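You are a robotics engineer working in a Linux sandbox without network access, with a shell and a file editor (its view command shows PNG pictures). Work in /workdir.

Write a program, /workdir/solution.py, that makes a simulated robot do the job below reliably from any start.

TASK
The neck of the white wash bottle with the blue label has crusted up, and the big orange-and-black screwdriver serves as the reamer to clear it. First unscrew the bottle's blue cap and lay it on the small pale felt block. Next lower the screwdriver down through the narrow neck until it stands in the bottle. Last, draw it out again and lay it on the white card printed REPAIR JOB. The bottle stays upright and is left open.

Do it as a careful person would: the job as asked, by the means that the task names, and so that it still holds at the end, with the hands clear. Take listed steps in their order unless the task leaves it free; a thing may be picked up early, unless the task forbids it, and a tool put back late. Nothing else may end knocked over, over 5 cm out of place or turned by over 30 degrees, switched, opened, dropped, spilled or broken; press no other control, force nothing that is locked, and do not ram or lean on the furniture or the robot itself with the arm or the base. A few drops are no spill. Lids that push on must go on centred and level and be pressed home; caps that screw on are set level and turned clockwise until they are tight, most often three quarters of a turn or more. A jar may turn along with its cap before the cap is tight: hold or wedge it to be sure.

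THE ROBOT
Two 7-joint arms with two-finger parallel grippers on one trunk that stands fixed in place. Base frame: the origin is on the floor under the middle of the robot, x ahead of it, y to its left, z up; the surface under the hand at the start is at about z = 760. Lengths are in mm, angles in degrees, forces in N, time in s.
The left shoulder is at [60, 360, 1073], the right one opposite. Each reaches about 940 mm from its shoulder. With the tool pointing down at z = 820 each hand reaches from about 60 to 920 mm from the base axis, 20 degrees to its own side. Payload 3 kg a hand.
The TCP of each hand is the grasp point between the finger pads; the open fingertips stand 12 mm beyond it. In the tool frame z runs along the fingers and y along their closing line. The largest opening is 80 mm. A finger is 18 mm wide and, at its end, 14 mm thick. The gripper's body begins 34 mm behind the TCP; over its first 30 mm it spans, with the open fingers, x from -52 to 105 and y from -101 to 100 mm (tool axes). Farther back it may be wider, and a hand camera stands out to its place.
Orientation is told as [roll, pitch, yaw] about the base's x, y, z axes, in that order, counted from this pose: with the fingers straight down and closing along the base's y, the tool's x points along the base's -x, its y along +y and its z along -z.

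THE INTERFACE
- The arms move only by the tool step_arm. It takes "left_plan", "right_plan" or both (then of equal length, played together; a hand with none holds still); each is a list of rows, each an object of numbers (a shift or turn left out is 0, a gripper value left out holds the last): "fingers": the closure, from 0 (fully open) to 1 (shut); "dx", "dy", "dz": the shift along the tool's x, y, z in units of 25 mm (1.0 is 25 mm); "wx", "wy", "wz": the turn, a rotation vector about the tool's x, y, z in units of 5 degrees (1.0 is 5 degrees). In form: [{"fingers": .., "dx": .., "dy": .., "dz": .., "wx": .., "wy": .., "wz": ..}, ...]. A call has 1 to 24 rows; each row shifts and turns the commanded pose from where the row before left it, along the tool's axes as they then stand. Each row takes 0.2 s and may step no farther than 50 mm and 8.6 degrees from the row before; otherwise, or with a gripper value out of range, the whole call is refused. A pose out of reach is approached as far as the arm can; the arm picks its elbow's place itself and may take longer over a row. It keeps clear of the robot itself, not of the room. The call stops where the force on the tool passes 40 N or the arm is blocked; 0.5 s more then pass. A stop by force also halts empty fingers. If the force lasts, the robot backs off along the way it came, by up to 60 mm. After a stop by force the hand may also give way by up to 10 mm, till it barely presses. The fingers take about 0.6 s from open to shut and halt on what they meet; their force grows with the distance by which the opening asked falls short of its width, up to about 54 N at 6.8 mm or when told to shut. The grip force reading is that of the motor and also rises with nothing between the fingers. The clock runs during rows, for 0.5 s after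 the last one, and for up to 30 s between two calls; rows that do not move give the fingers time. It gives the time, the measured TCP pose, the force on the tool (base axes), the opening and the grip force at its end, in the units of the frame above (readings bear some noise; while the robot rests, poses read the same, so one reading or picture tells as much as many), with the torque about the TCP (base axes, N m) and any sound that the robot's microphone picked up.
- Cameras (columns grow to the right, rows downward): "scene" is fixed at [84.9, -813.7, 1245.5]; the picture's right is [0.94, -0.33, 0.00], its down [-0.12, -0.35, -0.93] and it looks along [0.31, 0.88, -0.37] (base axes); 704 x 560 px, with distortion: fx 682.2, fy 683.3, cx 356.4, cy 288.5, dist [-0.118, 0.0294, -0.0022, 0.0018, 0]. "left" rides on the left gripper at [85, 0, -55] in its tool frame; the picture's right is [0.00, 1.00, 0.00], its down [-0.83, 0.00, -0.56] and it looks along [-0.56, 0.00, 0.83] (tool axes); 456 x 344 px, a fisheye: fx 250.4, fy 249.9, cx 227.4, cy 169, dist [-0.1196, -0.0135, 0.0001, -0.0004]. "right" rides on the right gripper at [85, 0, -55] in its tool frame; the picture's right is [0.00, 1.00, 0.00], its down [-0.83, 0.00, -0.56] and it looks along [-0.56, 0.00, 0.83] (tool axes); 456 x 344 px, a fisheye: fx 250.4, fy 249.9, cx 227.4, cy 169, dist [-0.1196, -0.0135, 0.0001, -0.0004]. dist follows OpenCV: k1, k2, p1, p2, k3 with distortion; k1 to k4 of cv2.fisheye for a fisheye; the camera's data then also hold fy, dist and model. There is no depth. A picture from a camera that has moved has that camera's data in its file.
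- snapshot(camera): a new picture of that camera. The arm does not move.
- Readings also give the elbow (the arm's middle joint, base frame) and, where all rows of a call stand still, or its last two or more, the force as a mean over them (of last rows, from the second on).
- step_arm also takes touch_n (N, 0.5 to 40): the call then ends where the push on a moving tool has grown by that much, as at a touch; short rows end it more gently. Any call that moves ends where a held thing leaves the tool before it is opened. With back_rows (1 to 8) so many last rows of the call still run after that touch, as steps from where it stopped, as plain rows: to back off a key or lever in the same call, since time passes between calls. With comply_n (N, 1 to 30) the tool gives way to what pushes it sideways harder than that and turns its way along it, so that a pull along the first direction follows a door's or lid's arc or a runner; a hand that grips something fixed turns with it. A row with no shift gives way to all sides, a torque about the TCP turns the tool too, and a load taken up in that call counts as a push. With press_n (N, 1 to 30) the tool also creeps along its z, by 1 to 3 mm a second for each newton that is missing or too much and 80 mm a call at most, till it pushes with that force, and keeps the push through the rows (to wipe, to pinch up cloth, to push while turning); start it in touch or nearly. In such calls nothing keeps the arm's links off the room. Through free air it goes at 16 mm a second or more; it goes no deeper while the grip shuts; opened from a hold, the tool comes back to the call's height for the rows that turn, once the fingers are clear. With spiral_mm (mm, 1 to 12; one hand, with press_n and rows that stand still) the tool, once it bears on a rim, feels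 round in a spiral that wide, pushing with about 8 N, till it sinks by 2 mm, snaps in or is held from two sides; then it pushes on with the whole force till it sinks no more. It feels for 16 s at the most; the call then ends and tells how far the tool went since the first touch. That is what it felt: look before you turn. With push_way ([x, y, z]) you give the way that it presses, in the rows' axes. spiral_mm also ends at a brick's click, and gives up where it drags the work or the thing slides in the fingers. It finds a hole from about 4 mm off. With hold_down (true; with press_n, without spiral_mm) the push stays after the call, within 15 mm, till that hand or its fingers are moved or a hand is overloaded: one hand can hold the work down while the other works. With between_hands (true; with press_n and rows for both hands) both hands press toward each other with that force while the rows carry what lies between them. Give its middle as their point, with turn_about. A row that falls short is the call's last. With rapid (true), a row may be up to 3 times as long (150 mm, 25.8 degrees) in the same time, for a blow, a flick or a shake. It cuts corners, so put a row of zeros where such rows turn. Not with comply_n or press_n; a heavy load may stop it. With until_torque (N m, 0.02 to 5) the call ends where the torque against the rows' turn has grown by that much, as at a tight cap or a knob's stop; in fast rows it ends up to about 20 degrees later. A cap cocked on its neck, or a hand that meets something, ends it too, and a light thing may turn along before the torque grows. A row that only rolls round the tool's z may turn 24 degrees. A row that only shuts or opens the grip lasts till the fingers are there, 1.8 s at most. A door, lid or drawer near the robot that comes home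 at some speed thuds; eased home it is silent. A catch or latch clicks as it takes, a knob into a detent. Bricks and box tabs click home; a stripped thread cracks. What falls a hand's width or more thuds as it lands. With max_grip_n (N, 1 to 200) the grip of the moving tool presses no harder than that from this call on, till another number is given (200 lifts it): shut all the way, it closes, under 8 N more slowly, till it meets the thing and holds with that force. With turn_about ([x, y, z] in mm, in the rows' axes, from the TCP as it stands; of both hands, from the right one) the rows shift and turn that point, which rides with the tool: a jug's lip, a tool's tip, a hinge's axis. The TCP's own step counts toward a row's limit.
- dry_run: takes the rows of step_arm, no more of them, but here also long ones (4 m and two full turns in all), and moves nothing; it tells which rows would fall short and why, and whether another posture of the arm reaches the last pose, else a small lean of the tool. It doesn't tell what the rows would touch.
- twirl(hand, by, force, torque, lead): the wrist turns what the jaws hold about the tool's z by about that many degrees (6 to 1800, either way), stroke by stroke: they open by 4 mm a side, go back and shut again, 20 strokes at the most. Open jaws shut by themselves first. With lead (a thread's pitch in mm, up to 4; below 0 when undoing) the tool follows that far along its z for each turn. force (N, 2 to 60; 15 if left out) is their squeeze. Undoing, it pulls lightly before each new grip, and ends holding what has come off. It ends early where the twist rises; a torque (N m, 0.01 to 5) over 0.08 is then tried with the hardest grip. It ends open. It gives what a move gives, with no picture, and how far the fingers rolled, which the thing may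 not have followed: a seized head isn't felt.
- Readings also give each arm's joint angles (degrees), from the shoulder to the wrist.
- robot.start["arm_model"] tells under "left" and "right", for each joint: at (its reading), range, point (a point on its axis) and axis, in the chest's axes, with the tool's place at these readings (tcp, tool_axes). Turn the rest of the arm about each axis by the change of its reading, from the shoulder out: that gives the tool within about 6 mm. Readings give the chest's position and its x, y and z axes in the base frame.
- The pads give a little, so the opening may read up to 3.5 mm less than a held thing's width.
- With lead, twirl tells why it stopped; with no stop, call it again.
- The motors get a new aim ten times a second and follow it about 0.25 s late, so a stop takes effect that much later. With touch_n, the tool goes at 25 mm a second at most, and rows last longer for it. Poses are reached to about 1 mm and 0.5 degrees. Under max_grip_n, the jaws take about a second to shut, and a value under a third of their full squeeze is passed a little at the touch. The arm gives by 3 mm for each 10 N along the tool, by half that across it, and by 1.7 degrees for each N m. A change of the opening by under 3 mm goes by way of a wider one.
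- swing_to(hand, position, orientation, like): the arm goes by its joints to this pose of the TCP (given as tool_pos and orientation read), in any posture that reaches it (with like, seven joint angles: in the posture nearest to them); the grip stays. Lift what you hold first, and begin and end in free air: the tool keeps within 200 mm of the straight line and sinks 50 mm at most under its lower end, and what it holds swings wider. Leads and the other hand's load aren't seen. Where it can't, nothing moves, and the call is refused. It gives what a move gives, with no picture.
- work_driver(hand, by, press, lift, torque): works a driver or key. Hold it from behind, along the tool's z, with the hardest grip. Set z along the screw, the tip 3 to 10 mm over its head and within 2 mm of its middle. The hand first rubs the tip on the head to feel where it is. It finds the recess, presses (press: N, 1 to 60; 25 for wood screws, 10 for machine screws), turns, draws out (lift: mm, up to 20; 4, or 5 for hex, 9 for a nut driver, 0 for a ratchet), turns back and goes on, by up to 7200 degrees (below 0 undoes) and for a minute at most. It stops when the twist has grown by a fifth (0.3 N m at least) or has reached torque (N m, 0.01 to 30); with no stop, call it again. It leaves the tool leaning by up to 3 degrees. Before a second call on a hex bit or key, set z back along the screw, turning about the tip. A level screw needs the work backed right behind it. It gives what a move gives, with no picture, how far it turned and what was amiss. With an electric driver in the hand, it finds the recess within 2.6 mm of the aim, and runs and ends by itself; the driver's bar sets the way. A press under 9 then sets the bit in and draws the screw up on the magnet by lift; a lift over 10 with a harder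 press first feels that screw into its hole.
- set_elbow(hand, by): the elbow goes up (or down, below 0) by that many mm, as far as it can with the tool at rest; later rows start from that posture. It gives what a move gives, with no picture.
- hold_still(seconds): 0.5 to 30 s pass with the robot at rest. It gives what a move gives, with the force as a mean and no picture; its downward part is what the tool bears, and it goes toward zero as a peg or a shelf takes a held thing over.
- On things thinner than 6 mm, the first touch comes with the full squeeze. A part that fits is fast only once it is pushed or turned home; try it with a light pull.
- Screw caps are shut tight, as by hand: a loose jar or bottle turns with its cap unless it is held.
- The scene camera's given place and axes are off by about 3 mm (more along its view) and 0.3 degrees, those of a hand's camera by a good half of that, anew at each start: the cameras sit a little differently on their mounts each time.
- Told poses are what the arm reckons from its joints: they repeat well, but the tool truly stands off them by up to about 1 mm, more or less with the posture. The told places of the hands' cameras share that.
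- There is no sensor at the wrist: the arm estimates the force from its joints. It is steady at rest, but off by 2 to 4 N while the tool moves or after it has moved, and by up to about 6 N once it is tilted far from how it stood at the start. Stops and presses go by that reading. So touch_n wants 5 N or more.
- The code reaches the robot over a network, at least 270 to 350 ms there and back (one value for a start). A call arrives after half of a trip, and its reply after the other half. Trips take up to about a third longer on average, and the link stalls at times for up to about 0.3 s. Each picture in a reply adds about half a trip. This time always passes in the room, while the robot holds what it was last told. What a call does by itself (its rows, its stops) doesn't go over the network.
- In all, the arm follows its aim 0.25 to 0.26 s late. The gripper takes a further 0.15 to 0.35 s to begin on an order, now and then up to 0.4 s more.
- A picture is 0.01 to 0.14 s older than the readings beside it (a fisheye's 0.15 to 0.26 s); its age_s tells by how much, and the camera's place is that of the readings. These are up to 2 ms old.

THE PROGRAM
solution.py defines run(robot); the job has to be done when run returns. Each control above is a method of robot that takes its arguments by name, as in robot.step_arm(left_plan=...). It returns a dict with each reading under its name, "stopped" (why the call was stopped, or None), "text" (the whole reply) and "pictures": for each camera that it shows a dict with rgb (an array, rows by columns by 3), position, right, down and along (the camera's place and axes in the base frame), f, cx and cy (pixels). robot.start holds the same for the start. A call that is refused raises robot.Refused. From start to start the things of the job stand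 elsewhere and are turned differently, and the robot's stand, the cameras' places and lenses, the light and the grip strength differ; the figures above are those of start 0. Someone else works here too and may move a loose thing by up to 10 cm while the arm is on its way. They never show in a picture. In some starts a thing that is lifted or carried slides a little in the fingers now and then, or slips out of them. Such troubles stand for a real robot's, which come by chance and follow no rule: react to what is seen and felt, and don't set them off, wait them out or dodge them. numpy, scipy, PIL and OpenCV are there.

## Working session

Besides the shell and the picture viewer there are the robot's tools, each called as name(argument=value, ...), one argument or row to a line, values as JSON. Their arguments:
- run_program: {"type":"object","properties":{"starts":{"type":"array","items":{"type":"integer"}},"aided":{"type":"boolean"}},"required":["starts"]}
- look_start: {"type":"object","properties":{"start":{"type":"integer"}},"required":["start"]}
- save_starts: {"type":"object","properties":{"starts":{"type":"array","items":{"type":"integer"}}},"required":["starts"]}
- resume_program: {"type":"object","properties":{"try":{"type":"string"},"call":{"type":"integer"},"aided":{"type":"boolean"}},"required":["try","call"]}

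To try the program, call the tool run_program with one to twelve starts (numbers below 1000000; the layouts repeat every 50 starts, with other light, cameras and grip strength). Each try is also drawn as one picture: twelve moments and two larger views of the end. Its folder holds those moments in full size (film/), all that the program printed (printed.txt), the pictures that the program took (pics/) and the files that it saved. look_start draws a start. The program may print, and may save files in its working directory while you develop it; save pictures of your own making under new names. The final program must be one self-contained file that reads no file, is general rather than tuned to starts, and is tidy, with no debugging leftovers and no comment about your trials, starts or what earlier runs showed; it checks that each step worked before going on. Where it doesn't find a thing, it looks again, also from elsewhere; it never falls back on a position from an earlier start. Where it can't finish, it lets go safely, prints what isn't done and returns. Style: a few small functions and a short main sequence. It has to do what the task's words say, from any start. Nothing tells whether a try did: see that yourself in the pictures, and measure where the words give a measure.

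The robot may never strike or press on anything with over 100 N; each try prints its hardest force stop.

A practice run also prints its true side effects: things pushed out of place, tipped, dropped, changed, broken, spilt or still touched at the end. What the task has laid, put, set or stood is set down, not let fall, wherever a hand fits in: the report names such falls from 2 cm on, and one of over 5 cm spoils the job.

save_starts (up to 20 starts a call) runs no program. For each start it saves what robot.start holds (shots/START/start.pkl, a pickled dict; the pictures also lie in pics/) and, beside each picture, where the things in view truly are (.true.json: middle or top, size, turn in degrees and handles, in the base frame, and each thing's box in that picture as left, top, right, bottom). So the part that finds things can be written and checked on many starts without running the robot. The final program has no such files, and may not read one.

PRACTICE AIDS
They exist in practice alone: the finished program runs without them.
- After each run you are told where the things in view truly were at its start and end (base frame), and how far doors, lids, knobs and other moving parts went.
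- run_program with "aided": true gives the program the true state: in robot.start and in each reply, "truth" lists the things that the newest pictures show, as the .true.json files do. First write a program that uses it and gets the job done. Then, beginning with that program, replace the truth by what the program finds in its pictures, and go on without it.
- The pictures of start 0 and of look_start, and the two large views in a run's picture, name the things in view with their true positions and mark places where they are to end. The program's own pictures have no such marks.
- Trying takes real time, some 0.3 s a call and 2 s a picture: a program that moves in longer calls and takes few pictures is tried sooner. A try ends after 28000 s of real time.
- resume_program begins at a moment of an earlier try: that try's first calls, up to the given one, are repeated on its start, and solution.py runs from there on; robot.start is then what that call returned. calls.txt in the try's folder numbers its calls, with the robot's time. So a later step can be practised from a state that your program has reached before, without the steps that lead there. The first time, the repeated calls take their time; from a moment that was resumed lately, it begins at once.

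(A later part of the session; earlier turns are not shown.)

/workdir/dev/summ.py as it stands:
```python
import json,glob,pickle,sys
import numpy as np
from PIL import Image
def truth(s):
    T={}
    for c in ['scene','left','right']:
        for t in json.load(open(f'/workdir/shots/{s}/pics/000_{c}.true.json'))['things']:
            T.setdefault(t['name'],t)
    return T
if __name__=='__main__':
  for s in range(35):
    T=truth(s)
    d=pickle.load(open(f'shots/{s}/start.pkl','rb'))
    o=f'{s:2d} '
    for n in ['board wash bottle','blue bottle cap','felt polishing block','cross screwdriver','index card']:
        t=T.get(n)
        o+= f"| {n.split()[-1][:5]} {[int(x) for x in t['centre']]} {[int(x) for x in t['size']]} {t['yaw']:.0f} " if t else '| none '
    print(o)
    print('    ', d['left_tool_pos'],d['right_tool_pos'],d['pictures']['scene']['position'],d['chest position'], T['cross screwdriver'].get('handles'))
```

View /workdir/dev/m0.png

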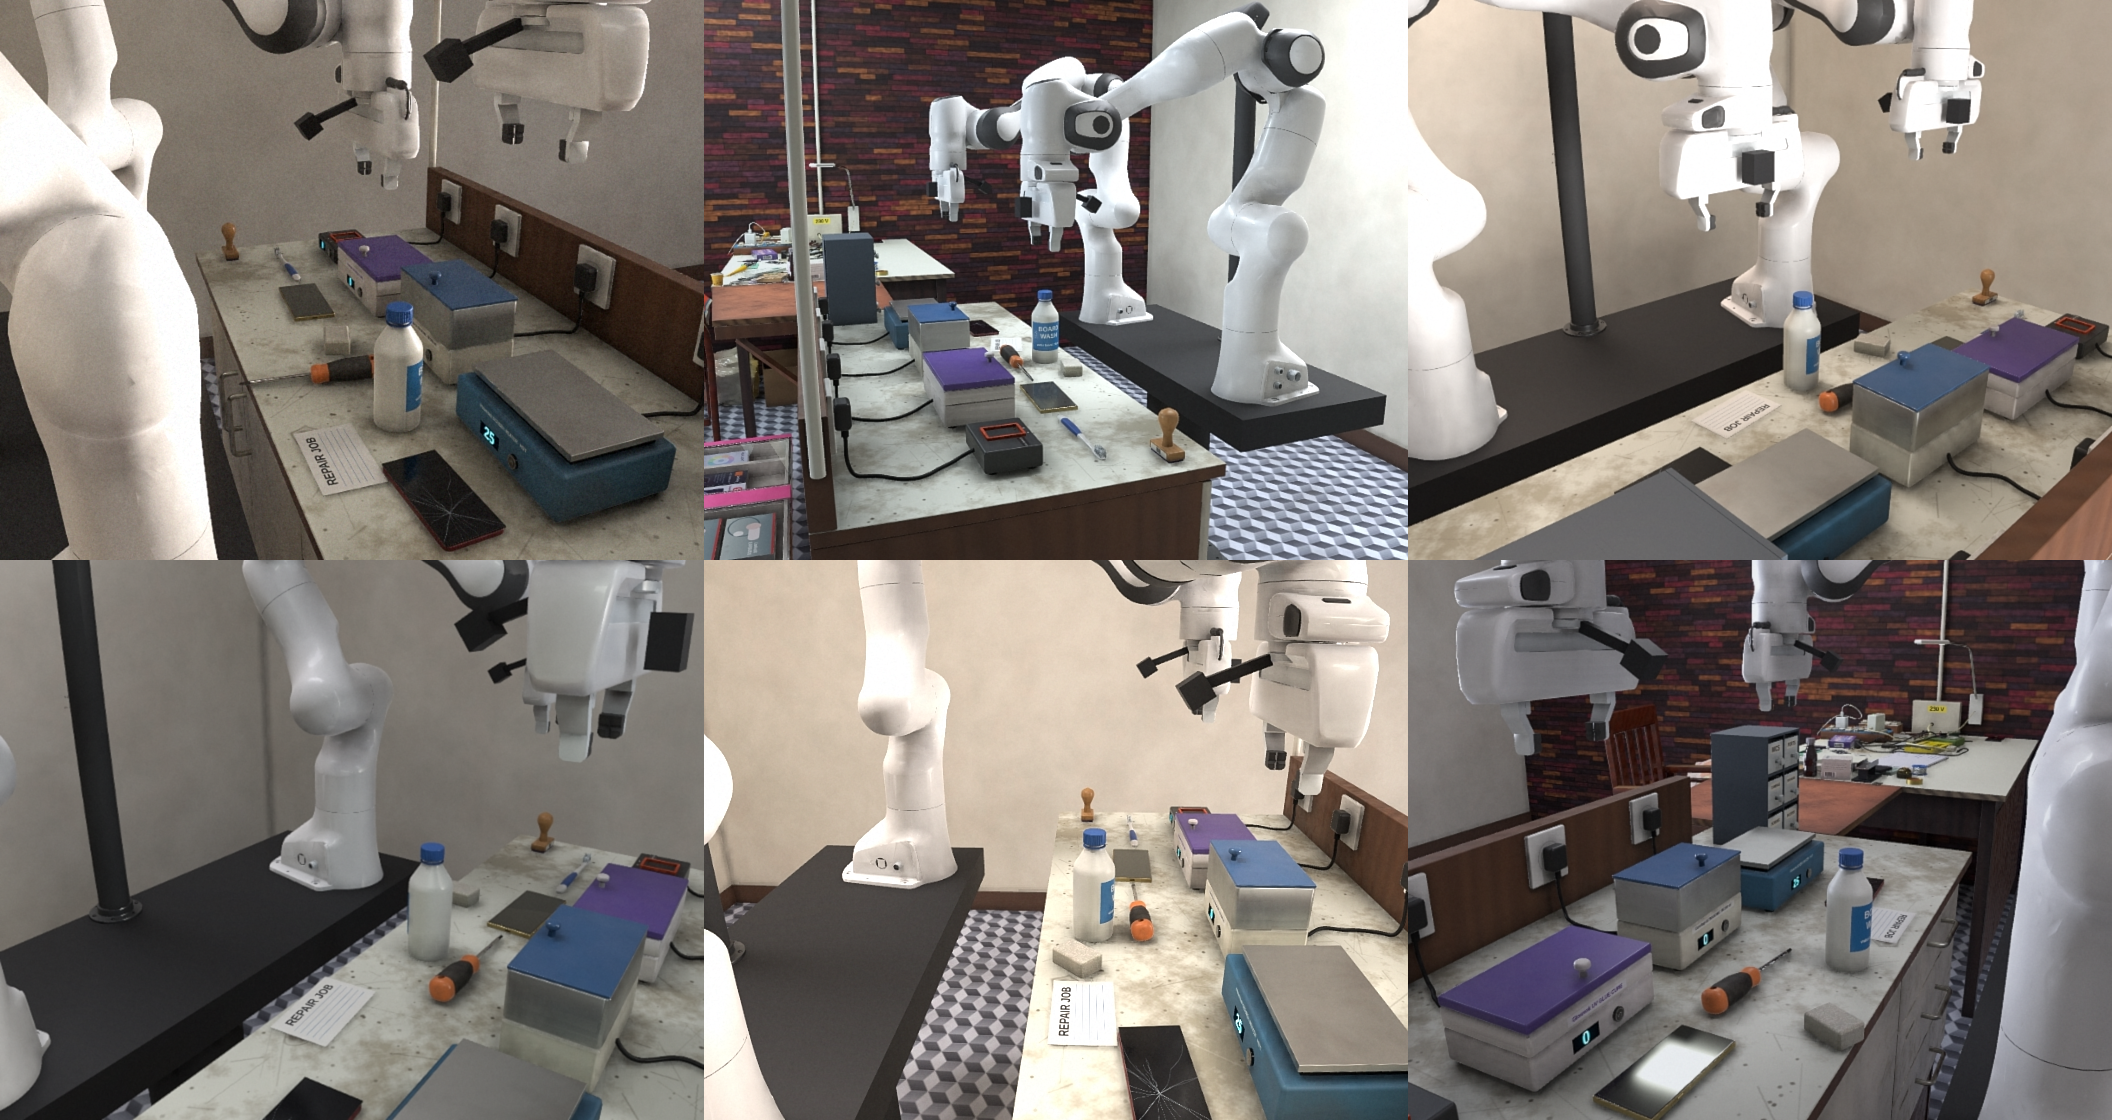

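View /workdir/dev/m1.png

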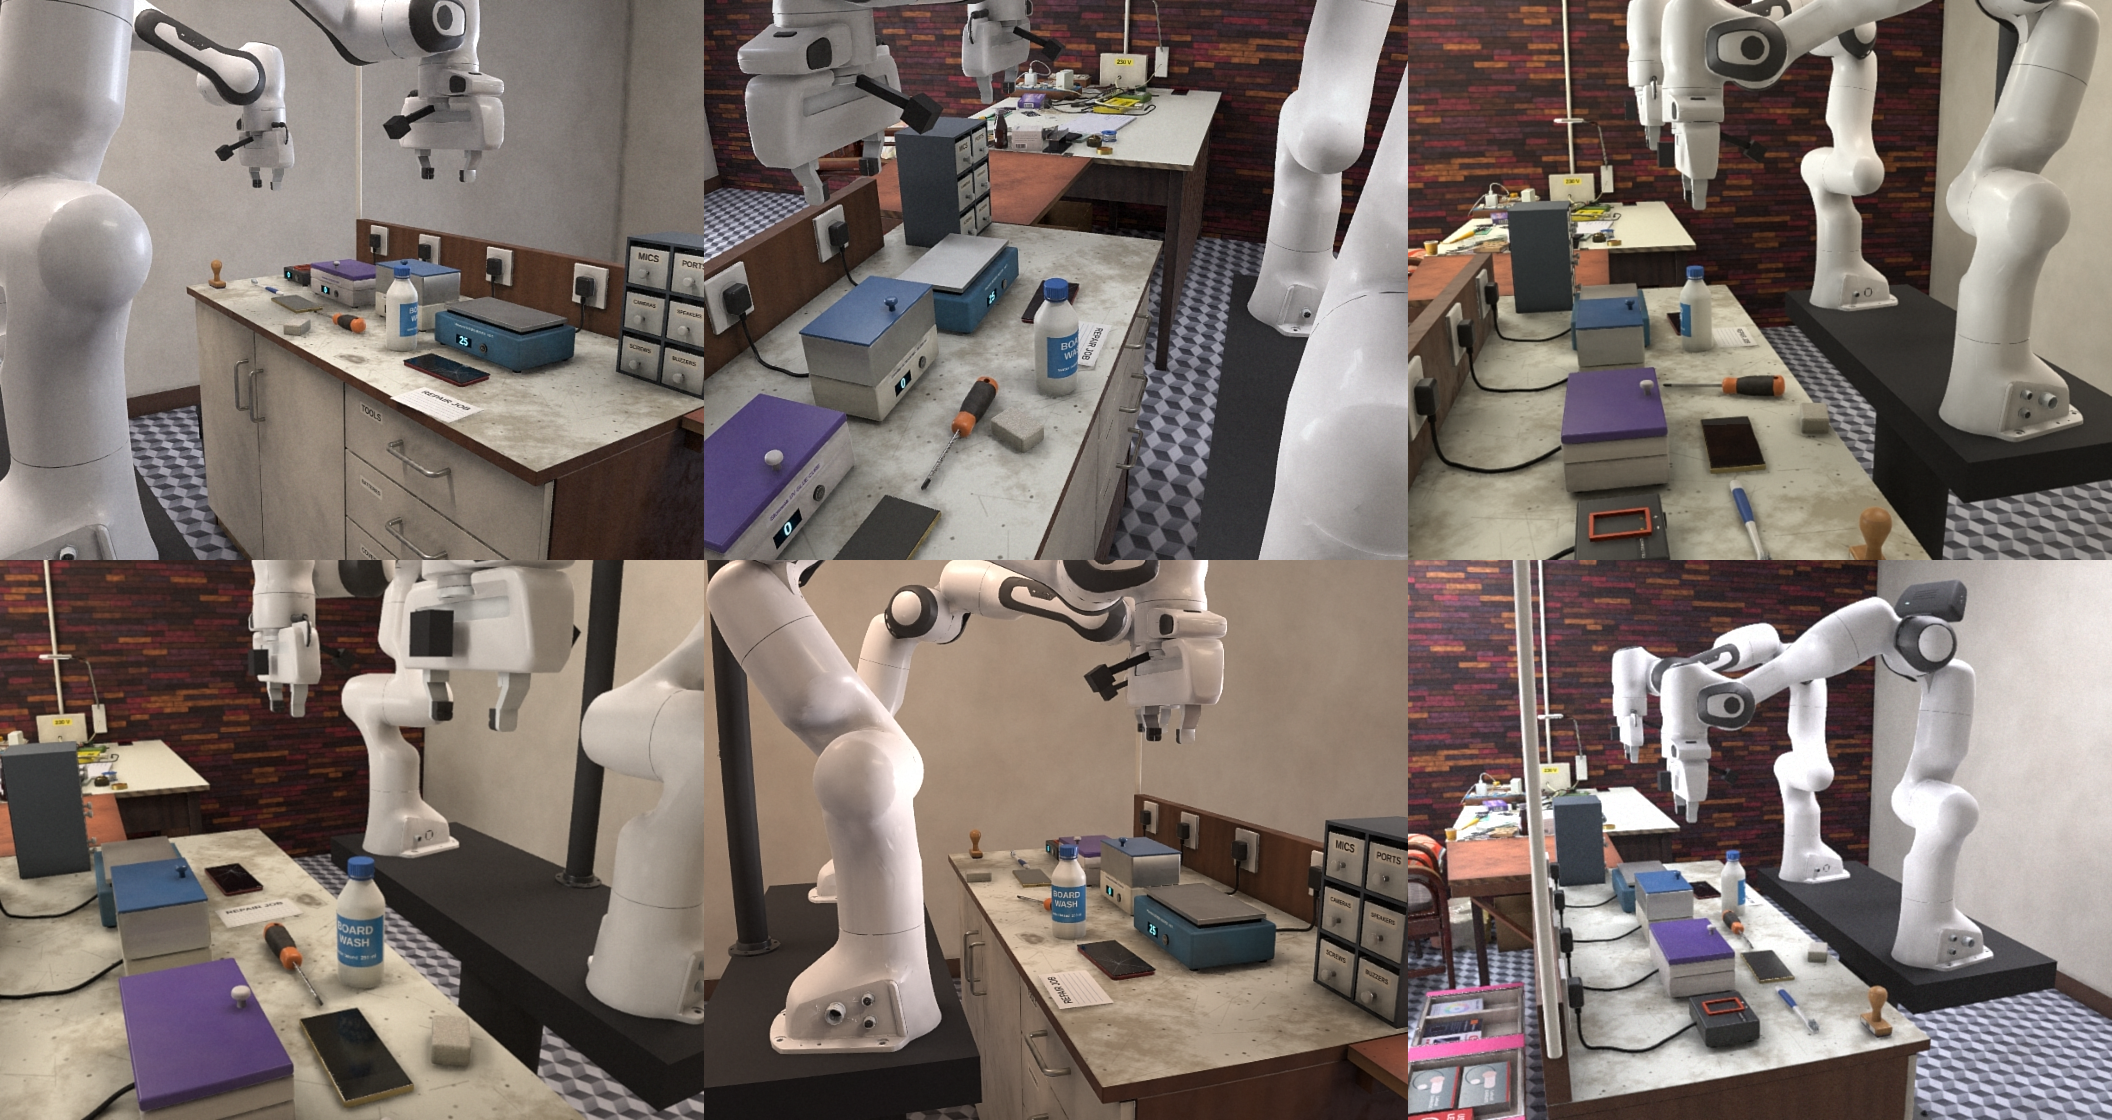

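```bash
cd /workdir; cat > dev/lay.py <<'E'
import sys; sys.path.insert(0,'dev')
from summ import truth
import numpy as np, cv2
names=set()
tiles=[]
for s in range(35):
    T=truth(s); names|=set(T)
    im=np.full((300,400,3),255,np.uint8)
    def P(p): return (int(200-p[1]/3.2), int(290-p[0]/3.2))
    for n,t in T.items():
        if 'size' in t and 'centre' in t:
            c=np.array(t['centre'][:2]);a=np.radians(t['yaw']);u=np.array([np.cos(a),np.sin(a)]);v=np.array([-u[1],u[0]])
            pts=[P(c+u*t['size'][0]/2*i+v*t['size'][1]/2*j) for i,j in [(1,1),(1,-1),(-1,-1),(-1,1)]]
            col={'board wash bottle':(255,0,0),'felt polishing block':(0,160,0),'cross screwdriver':(0,120,255),'index card':(200,0,200)}.get(n,(120,120,120))
            if n=='board wash bottle': cv2.circle(im,P(c),int(30/3.2),col,-1)
            else: cv2.polylines(im,[np.array(pts)],True,col,1)
            if n=='cross screwdriver': cv2.circle(im,P(t['handles'][0]),4,col,-1)
    for y in (360,-360): cv2.circle(im,P((60,y)),15,(0,0,0),1)
    cv2.putText(im,str(s),(5,20),0,0.7,(0,0,0),2); cv2.rectangle(im,(0,0),(399,299),(0,0,0))
    tiles.append(im)
cv2.imwrite('dev/lay.png',np.vstack([np.hstack(tiles[i*5:i*5+5]) for i in range(7)]))
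print(names)
for s in range(35):
    T=truth(s); print(s,[T[n]['centre'] for n in ['steel ultrasonic bath','blue screen heater','white UV curing box'] if n in T])
E
python3 dev/lay.py
```

```text
{'cross screwdriver', 'wash bottle', 'ports drawer', 'board wash bottle', 'gold phone', 'steel ultrasonic bath cord', 'white UV curing box plug', 'mics drawer', 'blue screen heater cord', 'blue screen heater plug', 'curing box lid', 'ultrasonic bath key', 'screen heater key', 'grey spares cabinet', 'steel ultrasonic bath', 'cracked screen', 'cameras drawer', 'blue bottle cap', 'red broken phone', 'felt polishing block', 'ultrasonic bath lid', 'speakers drawer', 'blue screen heater', 'curing box key', 'clear glass guard', 'index card', 'battery charger key', 'white UV curing box cord', 'toothbrush', 'white UV curing box', 'steel ultrasonic bath plug'}
0 [[530.0, 20.0, 820.0], [530.0, -250.0, 800.0], [530.0, 290.0, 794.0]]
1 [[630.0, -250.0, 800.0], [630.0, 290.0, 794.0]]
2 [[580.0, 120.0, 820.0], [580.0, -150.0, 800.0], [580.0, 390.0, 794.0]]
3 [[580.0, -200.0, 800.0], [580.0, 340.0, 794.0]]
4 [[630.0, 70.0, 820.0], [630.0, -200.0, 800.0], [630.0, 340.0, 794.0]]
5 [[580.0, -150.0, 800.0], [580.0, 390.0, 794.0]]
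6 [[880.0, -100.0, 800.0], [880.0, 440.0, 794.0]]
7 [[630.0, 70.0, 820.0], [630.0, -200.0, 800.0], [630.0, 340.0, 794.0]]
8 [[630.0, 120.0, 820.0], [630.0, -150.0, 800.0], [630.0, 390.0, 794.0]]
9 [[630.0, 70.0, 820.0], [630.0, -200.0, 800.0], [630.0, 340.0, 794.0]]
10 [[580.0, 20.0, 820.0]]
11 [[580.0, 70.0, 820.0], [580.0, -200.0, 800.0], [580.0, 340.0, 794.0]]
12 [[630.0, -200.0, 800.0]]
13 [[580.0, 20.0, 820.0], [580.0, -250.0, 800.0], [580.0, 290.0, 794.0]]
14 [[630.0, -200.0, 800.0]]
15 [[630.0, -150.0, 800.0], [630.0, 390.0, 794.0]]
16 [[530.0, 70.0, 820.0], [530.0, -200.0, 800.0], [530.0, 340.0, 794.0]]
17 [[580.0, 20.0, 820.0], [580.0, -250.0, 800.0], [580.0, 290.0, 794.0]]
18 [[580.0, 70.0, 820.0], [580.0, 340.0, 794.0]]
19 [[580.0, 70.0, 820.0], [580.0, -200.0, 800.0], [580.0, 340.0, 794.0]]
20 [[530.0, 120.0, 820.0], [530.0, -150.0, 800.0], [530.0, 390.0, 794.0]]
21 [[630.0, 70.0, 820.0], [630.0, -200.0, 800.0]]
22 [[630.0, -250.0, 800.0]]
23 [[630.0, 70.0, 820.0], [630.0, -200.0, 800.0], [630.0, 340.0, 794.0]]
24 [[580.0, -250.0, 800.0], [580.0, 290.0, 794.0]]
25 [[630.0, 70.0, 820.0], [630.0, -200.0, 800.0], [630.0, 340.0, 794.0]]
26 [[630.0, 70.0, 820.0], [630.0, -200.0, 800.0], [630.0, 340.0, 794.0]]
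27 [[580.0, 20.0, 820.0], [580.0, -250.0, 800.0]]
28 [[530.0, -200.0, 800.0], [530.0, 340.0, 794.0]]
29 [[580.0, -200.0, 800.0]]
30 [[580.0, 70.0, 820.0], [580.0, -200.0, 800.0], [580.0, 340.0, 794.0]]
31 [[530.0, 70.0, 820.0], [530.0, -200.0, 800.0], [530.0, 340.0, 794.0]]
32 [[580.0, 390.0, 794.0]]
33 [[630.0, -150.0, 800.0], [630.0, 390.0, 794.0]]
34 [[630.0, 70.0, 820.0], [630.0, -200.0, 800.0], [630.0, 340.0, 794.0]]
```

View /workdir/dev/lay.png

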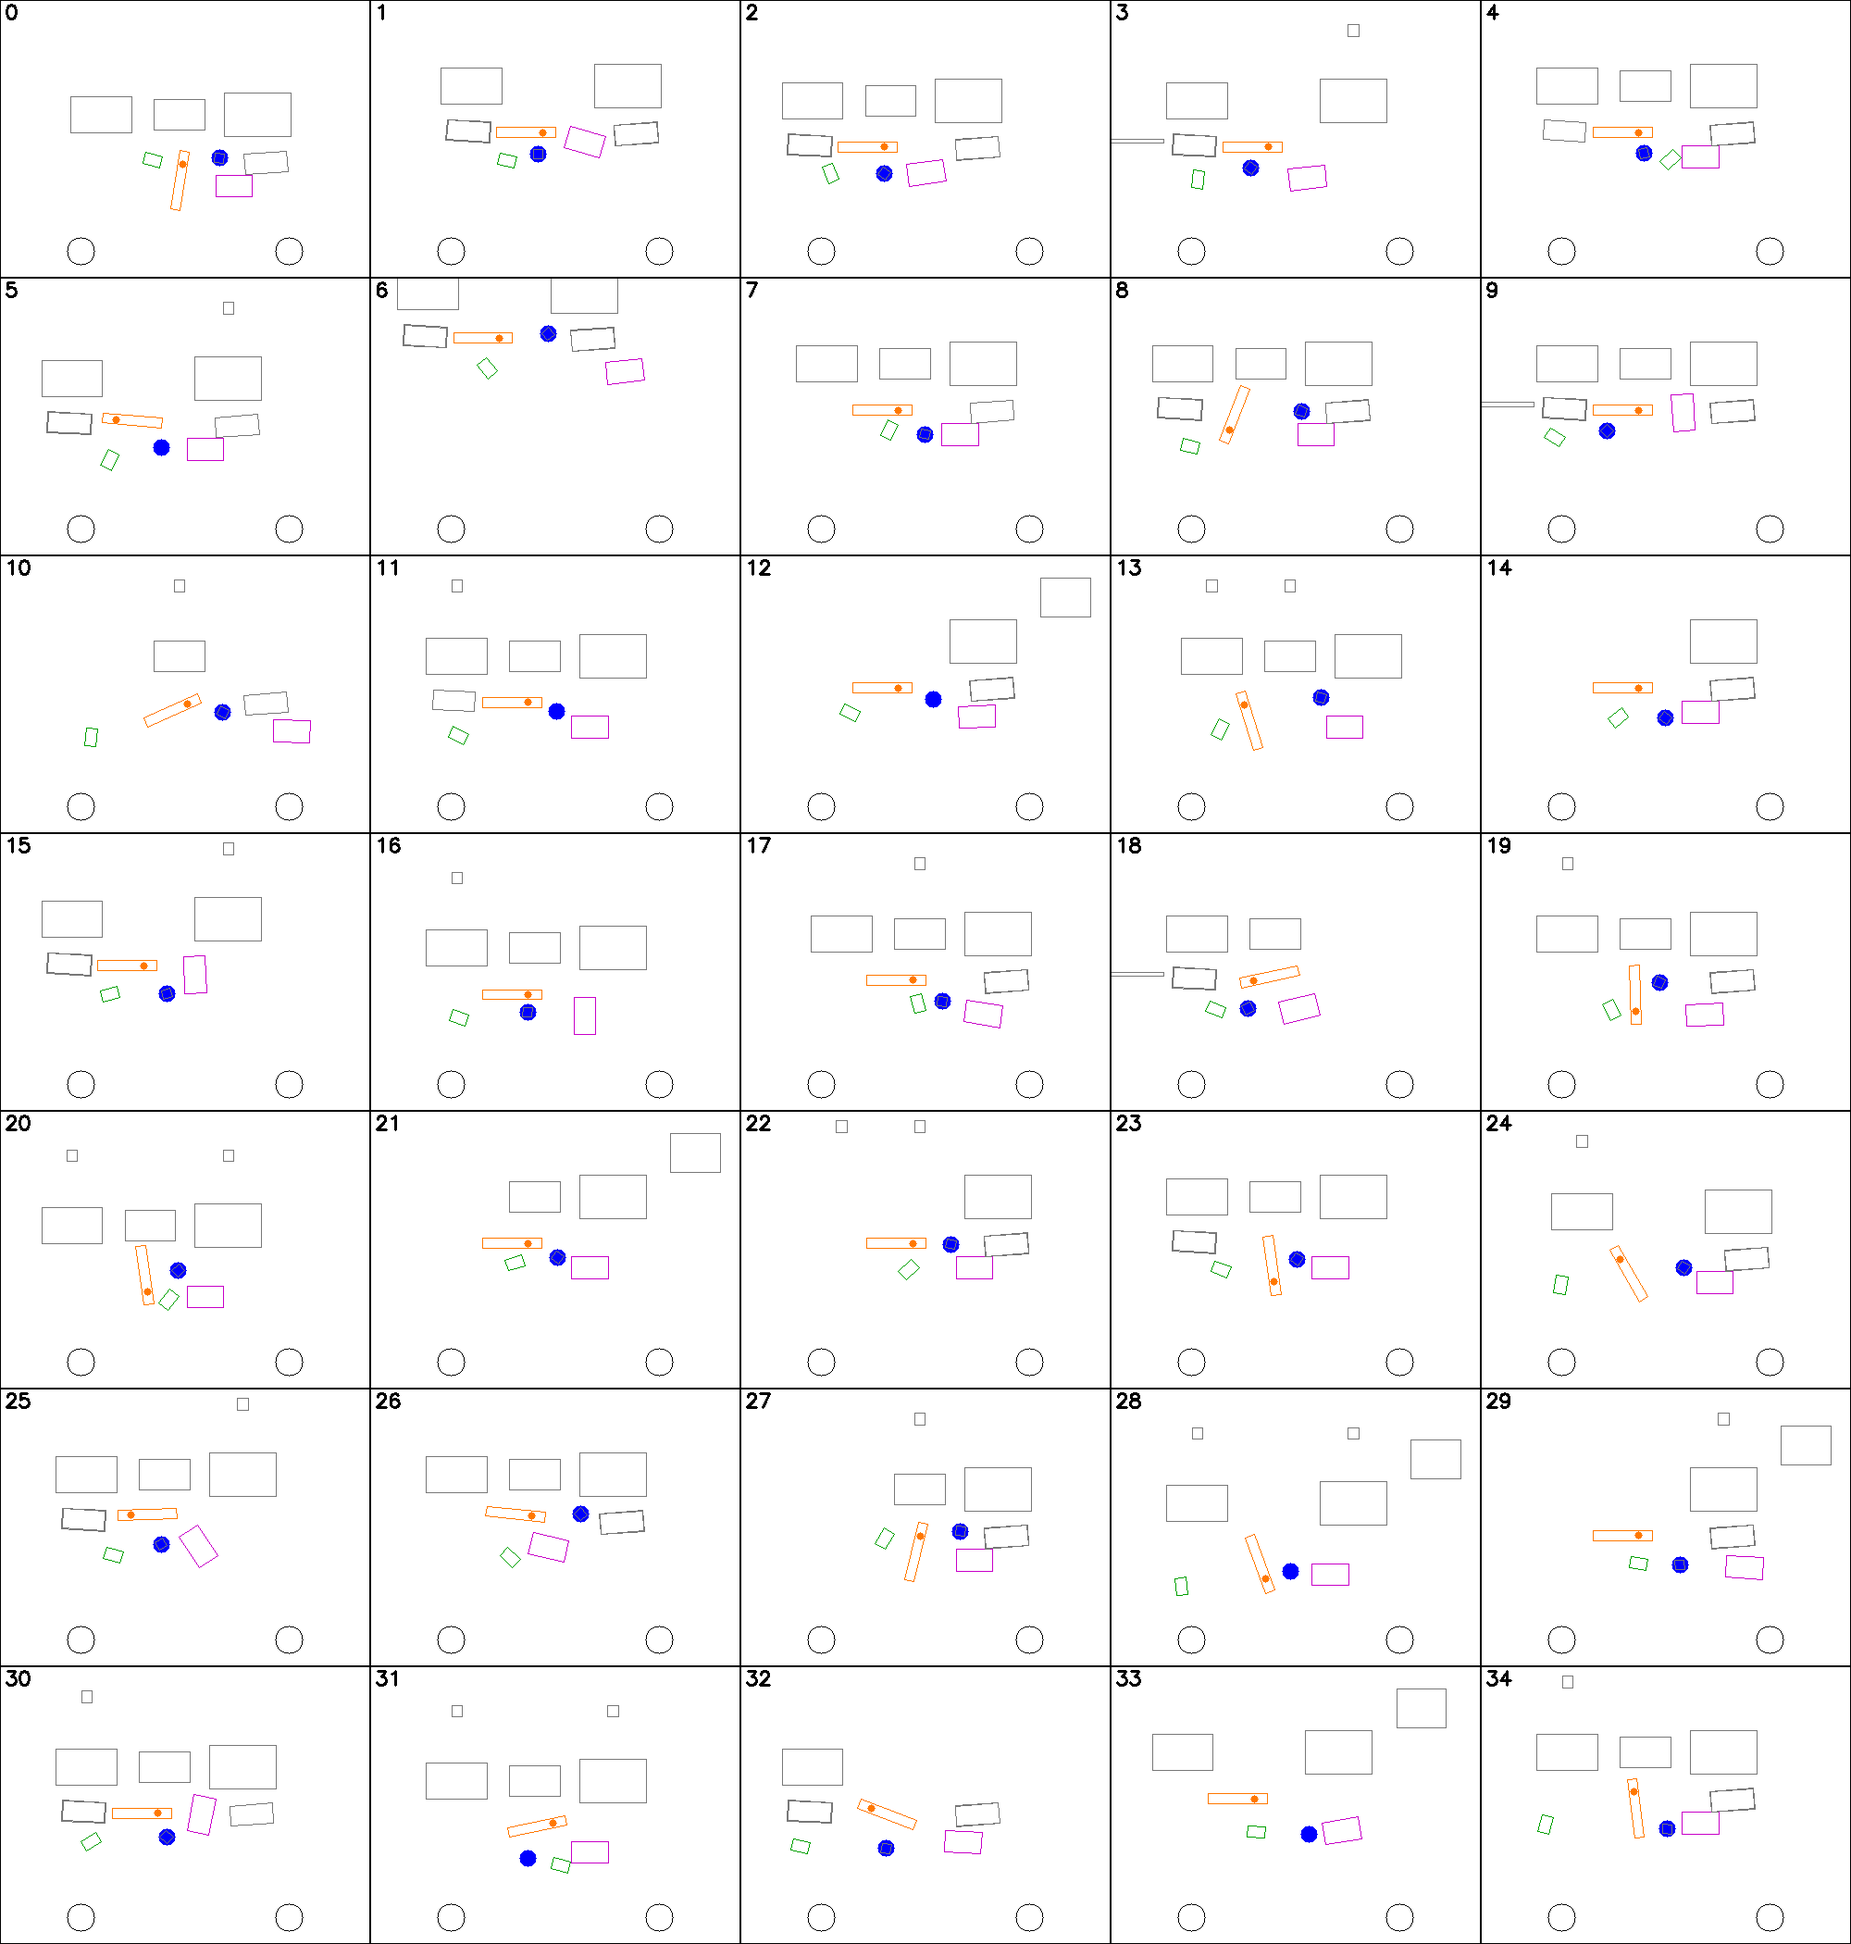

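```bash
cd /workdir; cat > dev/base.py <<'E'
import numpy as np, pickle, time
from scipy.spatial.transform import Rotation as Rot
R0=np.diag([-1.,1,-1])
def rot(o): return Rot.from_euler('xyz',o,degrees=True).as_matrix()@R0
def eul(R): return Rot.from_matrix(R@R0).as_euler('xyz',degrees=True)
class B:
    def __init__(s,robot):
        s.r=robot; s.now=robot.start; s.shots=[]
    def pose(s,h): return np.array(s.now[h+'_tool_pos'],float),rot(s.now[h+'_orientation'])
    def rows(s,h,p,R,step=40,turn=8):
        p0,Ra=s.pose(h); R=Ra if R is None else R
        w=Rot.from_matrix(Ra.T@R).as_rotvec(degrees=True); d=np.array(p)-p0
        n=int(max(1,np.ceil(np.linalg.norm(d)/step),np.ceil(np.linalg.norm(w)/turn)))
        out=[]
        for i in range(n):
            Ri=Ra@Rot.from_rotvec(w*i/n,degrees=True).as_matrix()
            out.append(dict(zip(['dx','dy','dz','wx','wy','wz'],map(float,np.r_[Ri.T@d/n/25,w/n/5]))))
        return out
    def move(s,h,p,R=None,step=40,turn=8,**k):
        rows=s.rows(h,p,R,step,turn)
        for i in range(0,len(rows),24):
            t=time.time()
            s.now=s.r.step_arm(**{h+'_plan':rows[i:i+24]},**k)
            print('move',h,np.round(p,1),'->',s.now[h+'_tool_pos'],s.now[h+'_orientation'],s.now['stopped'],s.now[h+'_wrist_force'],s.now[h+'_joint angles'],list(s.now.get('pictures',{})),round(time.time()-t,1))
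            if s.now['stopped']: break
        return s.now
    def grip(s,h,w,**k):
        s.now=s.r.step_arm(**{h+'_plan':[{'fingers':1-w/80}]},**k); print('grip',h,w,s.now[h+'_gripper_width'],s.now[h+'_finger_force'],s.now['stopped'])
    def snap(s,c,tag=''):
        r=s.r.snapshot(camera=c); p=r['pictures'][c]
        s.shots.append(dict(cam=c,tag=tag,pic={k:p[k] for k in p},now={k:v for k,v in s.now.items() if k not in('pictures',)},truth=r.get('truth')))
        return r
    def save(s): pickle.dump(s.shots,open('shots.pkl','wb'))
def view(cam,look_at,up):
    """tool pose that puts camera at cam looking at look_at; picture's down along 'up'"""
    a=np.array(look_at,float)-cam; a/=np.linalg.norm(a)
    d=np.array(up,float); d-=a*(a@d); d/=np.linalg.norm(d); r=np.cross(d,a)
    C=np.array([[0,1,0],[-.8275,0,-.5615],[-.5615,0,.8275]]).T
    R=np.c_[r,d,a]@C.T
    u,_,vt=np.linalg.svd(R); R=u@vt
    return np.array(cam)-R@[85,0,-55],R
E
cat dev/base.py > solution.py; cat >> solution.py <<'E'
def run(robot):
    b=B(robot)
    print(robot.start.keys())
    b.move('right',[430,-330,1150])
    p,R=view([330,100,1150],[330,100,760],[1,0,0]); b.move('left',p,R); print(b.now['text']); r=b.snap('left','survey'); print(r.keys(), r['text'])
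    p,R=view([310,18,980],[310,18,760],[1,0,0]); b.move('left',p+[0,0,60],R); b.snap('left','sd')
    b.move('left',p+[0,0,20],R); b.snap('left','sd2')
    b.move('left',[450,200,1100],rot([0,0,0]))
    b.move('left',[450,150,1100],rot([0,0,0]))
    p,R=view([450,-130,1170],[450,150,1170],[0,0,1]); 
    print(robot.dry_run(right_plan=b.rows('right',p,R,1000,100))['text'])
    b.move('right',[430,-250,1150],rot([0,0,90]))
    b.move('right',p,R); b.snap('right','hand side')
    b.move('left',[450,150,1100],rot([0,0,-90])); b.snap('right','hand back')
    b.move('left',[450,150,1100],rot([0,0,90])); b.snap('right','hand front')
    b.snap('scene')
    b.save()
E
```

```text
(no output)
```

run_program(
  starts=[0],
  aided=true,
)

```text
start 0: the program ran to its end; ended at 28 s after 18 calls; force stops 0; side effects: none; picture: runs/004_start0/film.png
truly, at the start (base frame, mm): board wash bottle middle [381.0, -119.0, 839.0], turned 82.0 degrees; felt polishing block middle [374.0, 111.0, 772.0], turned 75.0 degrees; cross screwdriver middle [305.0, 18.0, 775.0], turned 171.0 degrees; wash bottle top [381.0, -119.0, 764.0], turned 82.0 degrees; index card middle [285.0, -170.0, 761.0], turned 90.0 degrees; blue bottle cap middle [381.0, -119.0, 913.0], turned 82.0 degrees; ultrasonic bath lid middle [529.0, 20.0, 883.0], turned to -0.0 degrees (shut 0.0, open 105.0); ultrasonic bath key middle [476.0, -10.0, 787.0], slid to -0.0 (shut 0.0, open 2.0); steel ultrasonic bath middle [530.0, 20.0, 820.0], turned 90.0 degrees; curing box key middle [466.0, 260.0, 785.0], slid to -0.0 (shut 0.0, open 2.0); curing box lid middle [530.0, 290.0, 836.0], turned to -0.0 degrees (shut 0.0, open 105.0); screen heater key middle [454.0, -280.0, 788.0],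 slid to -0.0 (shut 0.0, open 2.0); blue screen heater middle [530.0, -250.0, 800.0], turned 90.0 degrees; mics drawer middle [677.0, -493.0, 944.0], slid to 0.0 (shut 0.0, open 95.0); white UV curing box middle [530.0, 290.0, 794.0], turned 90.0 degrees; cracked screen middle [365.0, -280.0, 768.0], turned 94.0 degrees
truly, at the end (base frame, mm): board wash bottle middle [381.0, -119.0, 839.0], turned 82.0 degrees; felt polishing block middle [374.0, 111.0, 772.0], turned 75.0 degrees; cross screwdriver middle [305.0, 18.0, 775.0], turned 171.0 degrees; wash bottle top [381.0, -119.0, 764.0], turned 82.0 degrees; index card middle [285.0, -170.0, 761.0], turned 90.0 degrees; ultrasonic bath lid middle [529.0, 20.0, 883.0], turned to -0.0 degrees (shut 0.0, open 105.0); curing box lid middle [530.0, 290.0, 836.0], turned to -0.0 degrees (shut 0.0, open 105.0); blue bottle cap middle [381.0, -119.0, 913.0], turned 82.0 degrees; curing box key middle [466.0, 260.0, 785.0], slid to -0.0 (shut 0.0, open 2.0); steel ultrasonic bath middle [530.0, 20.0, 820.0], turned 90.0 degrees; white UV curing box middle [530.0, 290.0, 794.0], turned 90.0 degrees; ultrasonic bath key middle [476.0, -10.0, 787.0], slid to -0.0 (shut 0.0, open 2.0); clear glass guard middle [375.0, 300.0, 769.0], turned 87.0 degrees; gold phone middle [375.0, 300.0, 764.0], turned 87.0 degrees; steel ultrasonic bath plug middle [773.0, 20.0, 860.0], turned -90.0 degrees; white UV curing box plug middle [773.0, 290.0, 860.0], turned -90.0 degrees
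truly, parts that move: ultrasonic bath lid turns from 0 (shut) to 105 (open) degrees: -0 at the start, -0 to -0 on the way, -0 at the end; ultrasonic bath key slides from 0 (shut) to 2 (open) mm: -0 at the start, -0 to -0 on the way, -0 at the end; curing box key slides from 0 (shut) to 2 (open) mm: -0 at the start, -0 to -0 on the way, -0 at the end; curing box lid turns from 0 (shut) to 105 (open) degrees: -0 at the start, -0 to -0 on the way, -0 at the end; screen heater key slides from 0 (shut) to 2 (open) mm: -0 at the start, -0 to -0 on the way, -0 at the end; mics drawer slides from 0 (shut) to 95 (open) mm: 0 at the start, 0 to 0 on the way, 0 at the end
ist_force', 'right_torque', 'right_gripper_width', 'right_finger_force', 'right_joint angles', 'right_elbow', 'chest position', 'chest axes', 'truth', 'pictures', 'arm_model'])
move right [ 430 -330 1150] -> [430.0, -329.9, 1150.5] [0.1, 0.0, 0.1] None [-1.0, 1.9, 0.5] [1.3, -34.2, 2.7, 139.7, 1.7, 74.5, 2.9] [] 1.3
move left [ 369.5  100.  1056.8] -> [369.6, 99.7, 1057.3] [0.1, 33.9, -0.2] None [-1.1, -2.6, -1.6] [31.5, -5.9, 0.0, 126.2, 16.8, 89.6, 26.7] [] 2.6
t: 2.8
left_tool_pos: [369.6, 99.7, 1057.3]
left_orientation: [0.1, 33.9, -0.2]
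left_wrist_force: [-1.1, -2.6, -1.6]
left_torque: [0.22, -0.04, -0.2]
left_gripper_width: 80.1
left_finger_force: 0.1
left_joint angles: [31.5, -5.9, 0.0, 126.2, 16.8, 89.6, 26.7]
left_elbow: [102.0, 334.0, 1395.9]
right_tool_pos: [429.9, -329.8, 1150.5]
right_orientation: [0.0, 0.0, 0.1]
right_wrist_force: [-1.2, -0.4, -0.6]
right_torque: [-0.08, -0.11, -0.02]
right_gripper_width: 80.1
right_finger_force: 0.1
right_joint angles: [1.3, -34.2, 2.8, 139.7, 1.6, 74.5, 3.0]
right_elbow: [-48.9, -358.0, 1381.0]
left joints allow a turn about the tool's z of: [230.0, -90.0]
chest position: [-0.1, -0.1, 1073.0]
chest axes: [[1.0, 0.0, 0.0001], [0.0, 1.0, 0.0], [-0.0001, 0.0, 1.0]]
dict_keys(['stopped', 'text', 'taken', 'truth', 'pictures']) taken
move left [349.5  18.  946.8] -> [348.3, 18.0, 945.8] [0.1, 34.6, 0.2] None [0.4, -2.6, -0.2] [35.9, 8.1, 5.4, 127.2, 22.3, 73.4, 29.6] [] 2.7
move left [349.5  18.  906.8] -> [350.9, 17.4, 907.5] [-0.3, 34.1, 0.0] None [-1.0, -1.3, 2.4] [35.9, 12.1, 5.6, 128.2, 22.7, 67.9, 27.8] [] 1.6
move left [ 450  200 1100] -> [449.9, 199.4, 1100.9] [0.1, 0.1, -0.2] None [-1.1, -3.7, 1.1] [26.8, -23.4, -4.0, 138.3, -1.8, 65.1, 23.7] [] 4.2
move left [ 450  150 1100] -> [449.1, 150.3, 1099.8] [0.3, -0.3, -0.1] None [0.8, -0.3, 1.9] [28.7, -19.6, -0.2, 135.2, -0.5, 64.2, 28.6] [] 1.9
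every row is in reach
move right [ 430 -250 1150] -> [429.7, -249.8, 1150.7] [-0.2, 0.2, 89.9] None [-1.1, -0.2, -0.2] [23.8, -31.7, -5.9, 137.7, -3.5, 73.7, -70.2] [] 5.0
move right [ 450.   -36.8 1209.5] -> [450.5, -37.7, 1210.3] [0.3, -55.8, 89.9] None [-0.8, -1.1, 0.0] [46.6, -24.2, -16.4, 135.2, 55.8, 50.4, -90.8] [] 3.2
move left [ 450  150 1100] -> [450.2, 150.0, 1099.3] [0.0, -0.2, -90.0] None [-1.1, -1.6, -0.9] [40.0, -19.7, -10.8, 135.0, -3.8, 64.3, -58.6] [] 4.2
move left [ 450  150 1100] -> [451.4, 150.3, 1099.3] [0.2, -0.1, 90.5] None [-1.5, -0.7, 0.3] [14.6, -19.5, 12.5, 134.7, 4.6, 64.7, 114.9] [] 7.0
```

```bash
cd /workdir; ls runs/004_start0 runs/004_start0/*/; cat runs/004_start0/calls.txt | head -30; python3 -c "
import pickle,numpy as np,cv2
S=pickle.load(open('runs/004_start0/shots.pkl','rb'))
ims=[cv2.resize(s['pic']['rgb'],None,fx=2,fy=2,interpolation=cv2.INTER_CUBIC) for s in S[:6]]
cv2.imwrite('dev/m.png',np.vstack([np.hstack(ims[i:i+2]) for i in (0,2,4)])[...,::-1])
"
```

```text
runs/004_start0:
calls.txt
film
film.png
pics
printed.txt
shots.pkl
solution.py

runs/004_start0/film/:
00_0s.png
01_5s.png
02_5s.png
03_11s.png
04_11s.png
05_17s.png
06_17s.png
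07_27s.png
08_27s.png
09_28s.png
10_28s.png
11_28s.png

runs/004_start0/pics/:
000_left.json
000_left.png
000_right.json
000_right.png
000_scene.json
000_scene.png
003_left.json
003_left.png
006_left.json
006_left.png
008_left.json
008_left.png
016_right.json
016_right.png
018_right.json
018_right.png
021_right.json
021_right.png
022_scene.json
022_scene.png
1 0.9 s step_arm
2 2.8 s step_arm
3 3.2 s snapshot
4 5.0 s step_arm
5 5.4 s snapshot
6 6.6 s step_arm
7 7.0 s snapshot
8 9.6 s step_arm
9 10.9 s step_arm
10 11.3 s dry_run
11 14.5 s step_arm
12 17.0 s step_arm
13 17.4 s snapshot
14 20.8 s step_arm
15 21.2 s snapshot
16 26.9 s step_arm
17 27.2 s snapshot
18 27.8 s snapshot
```

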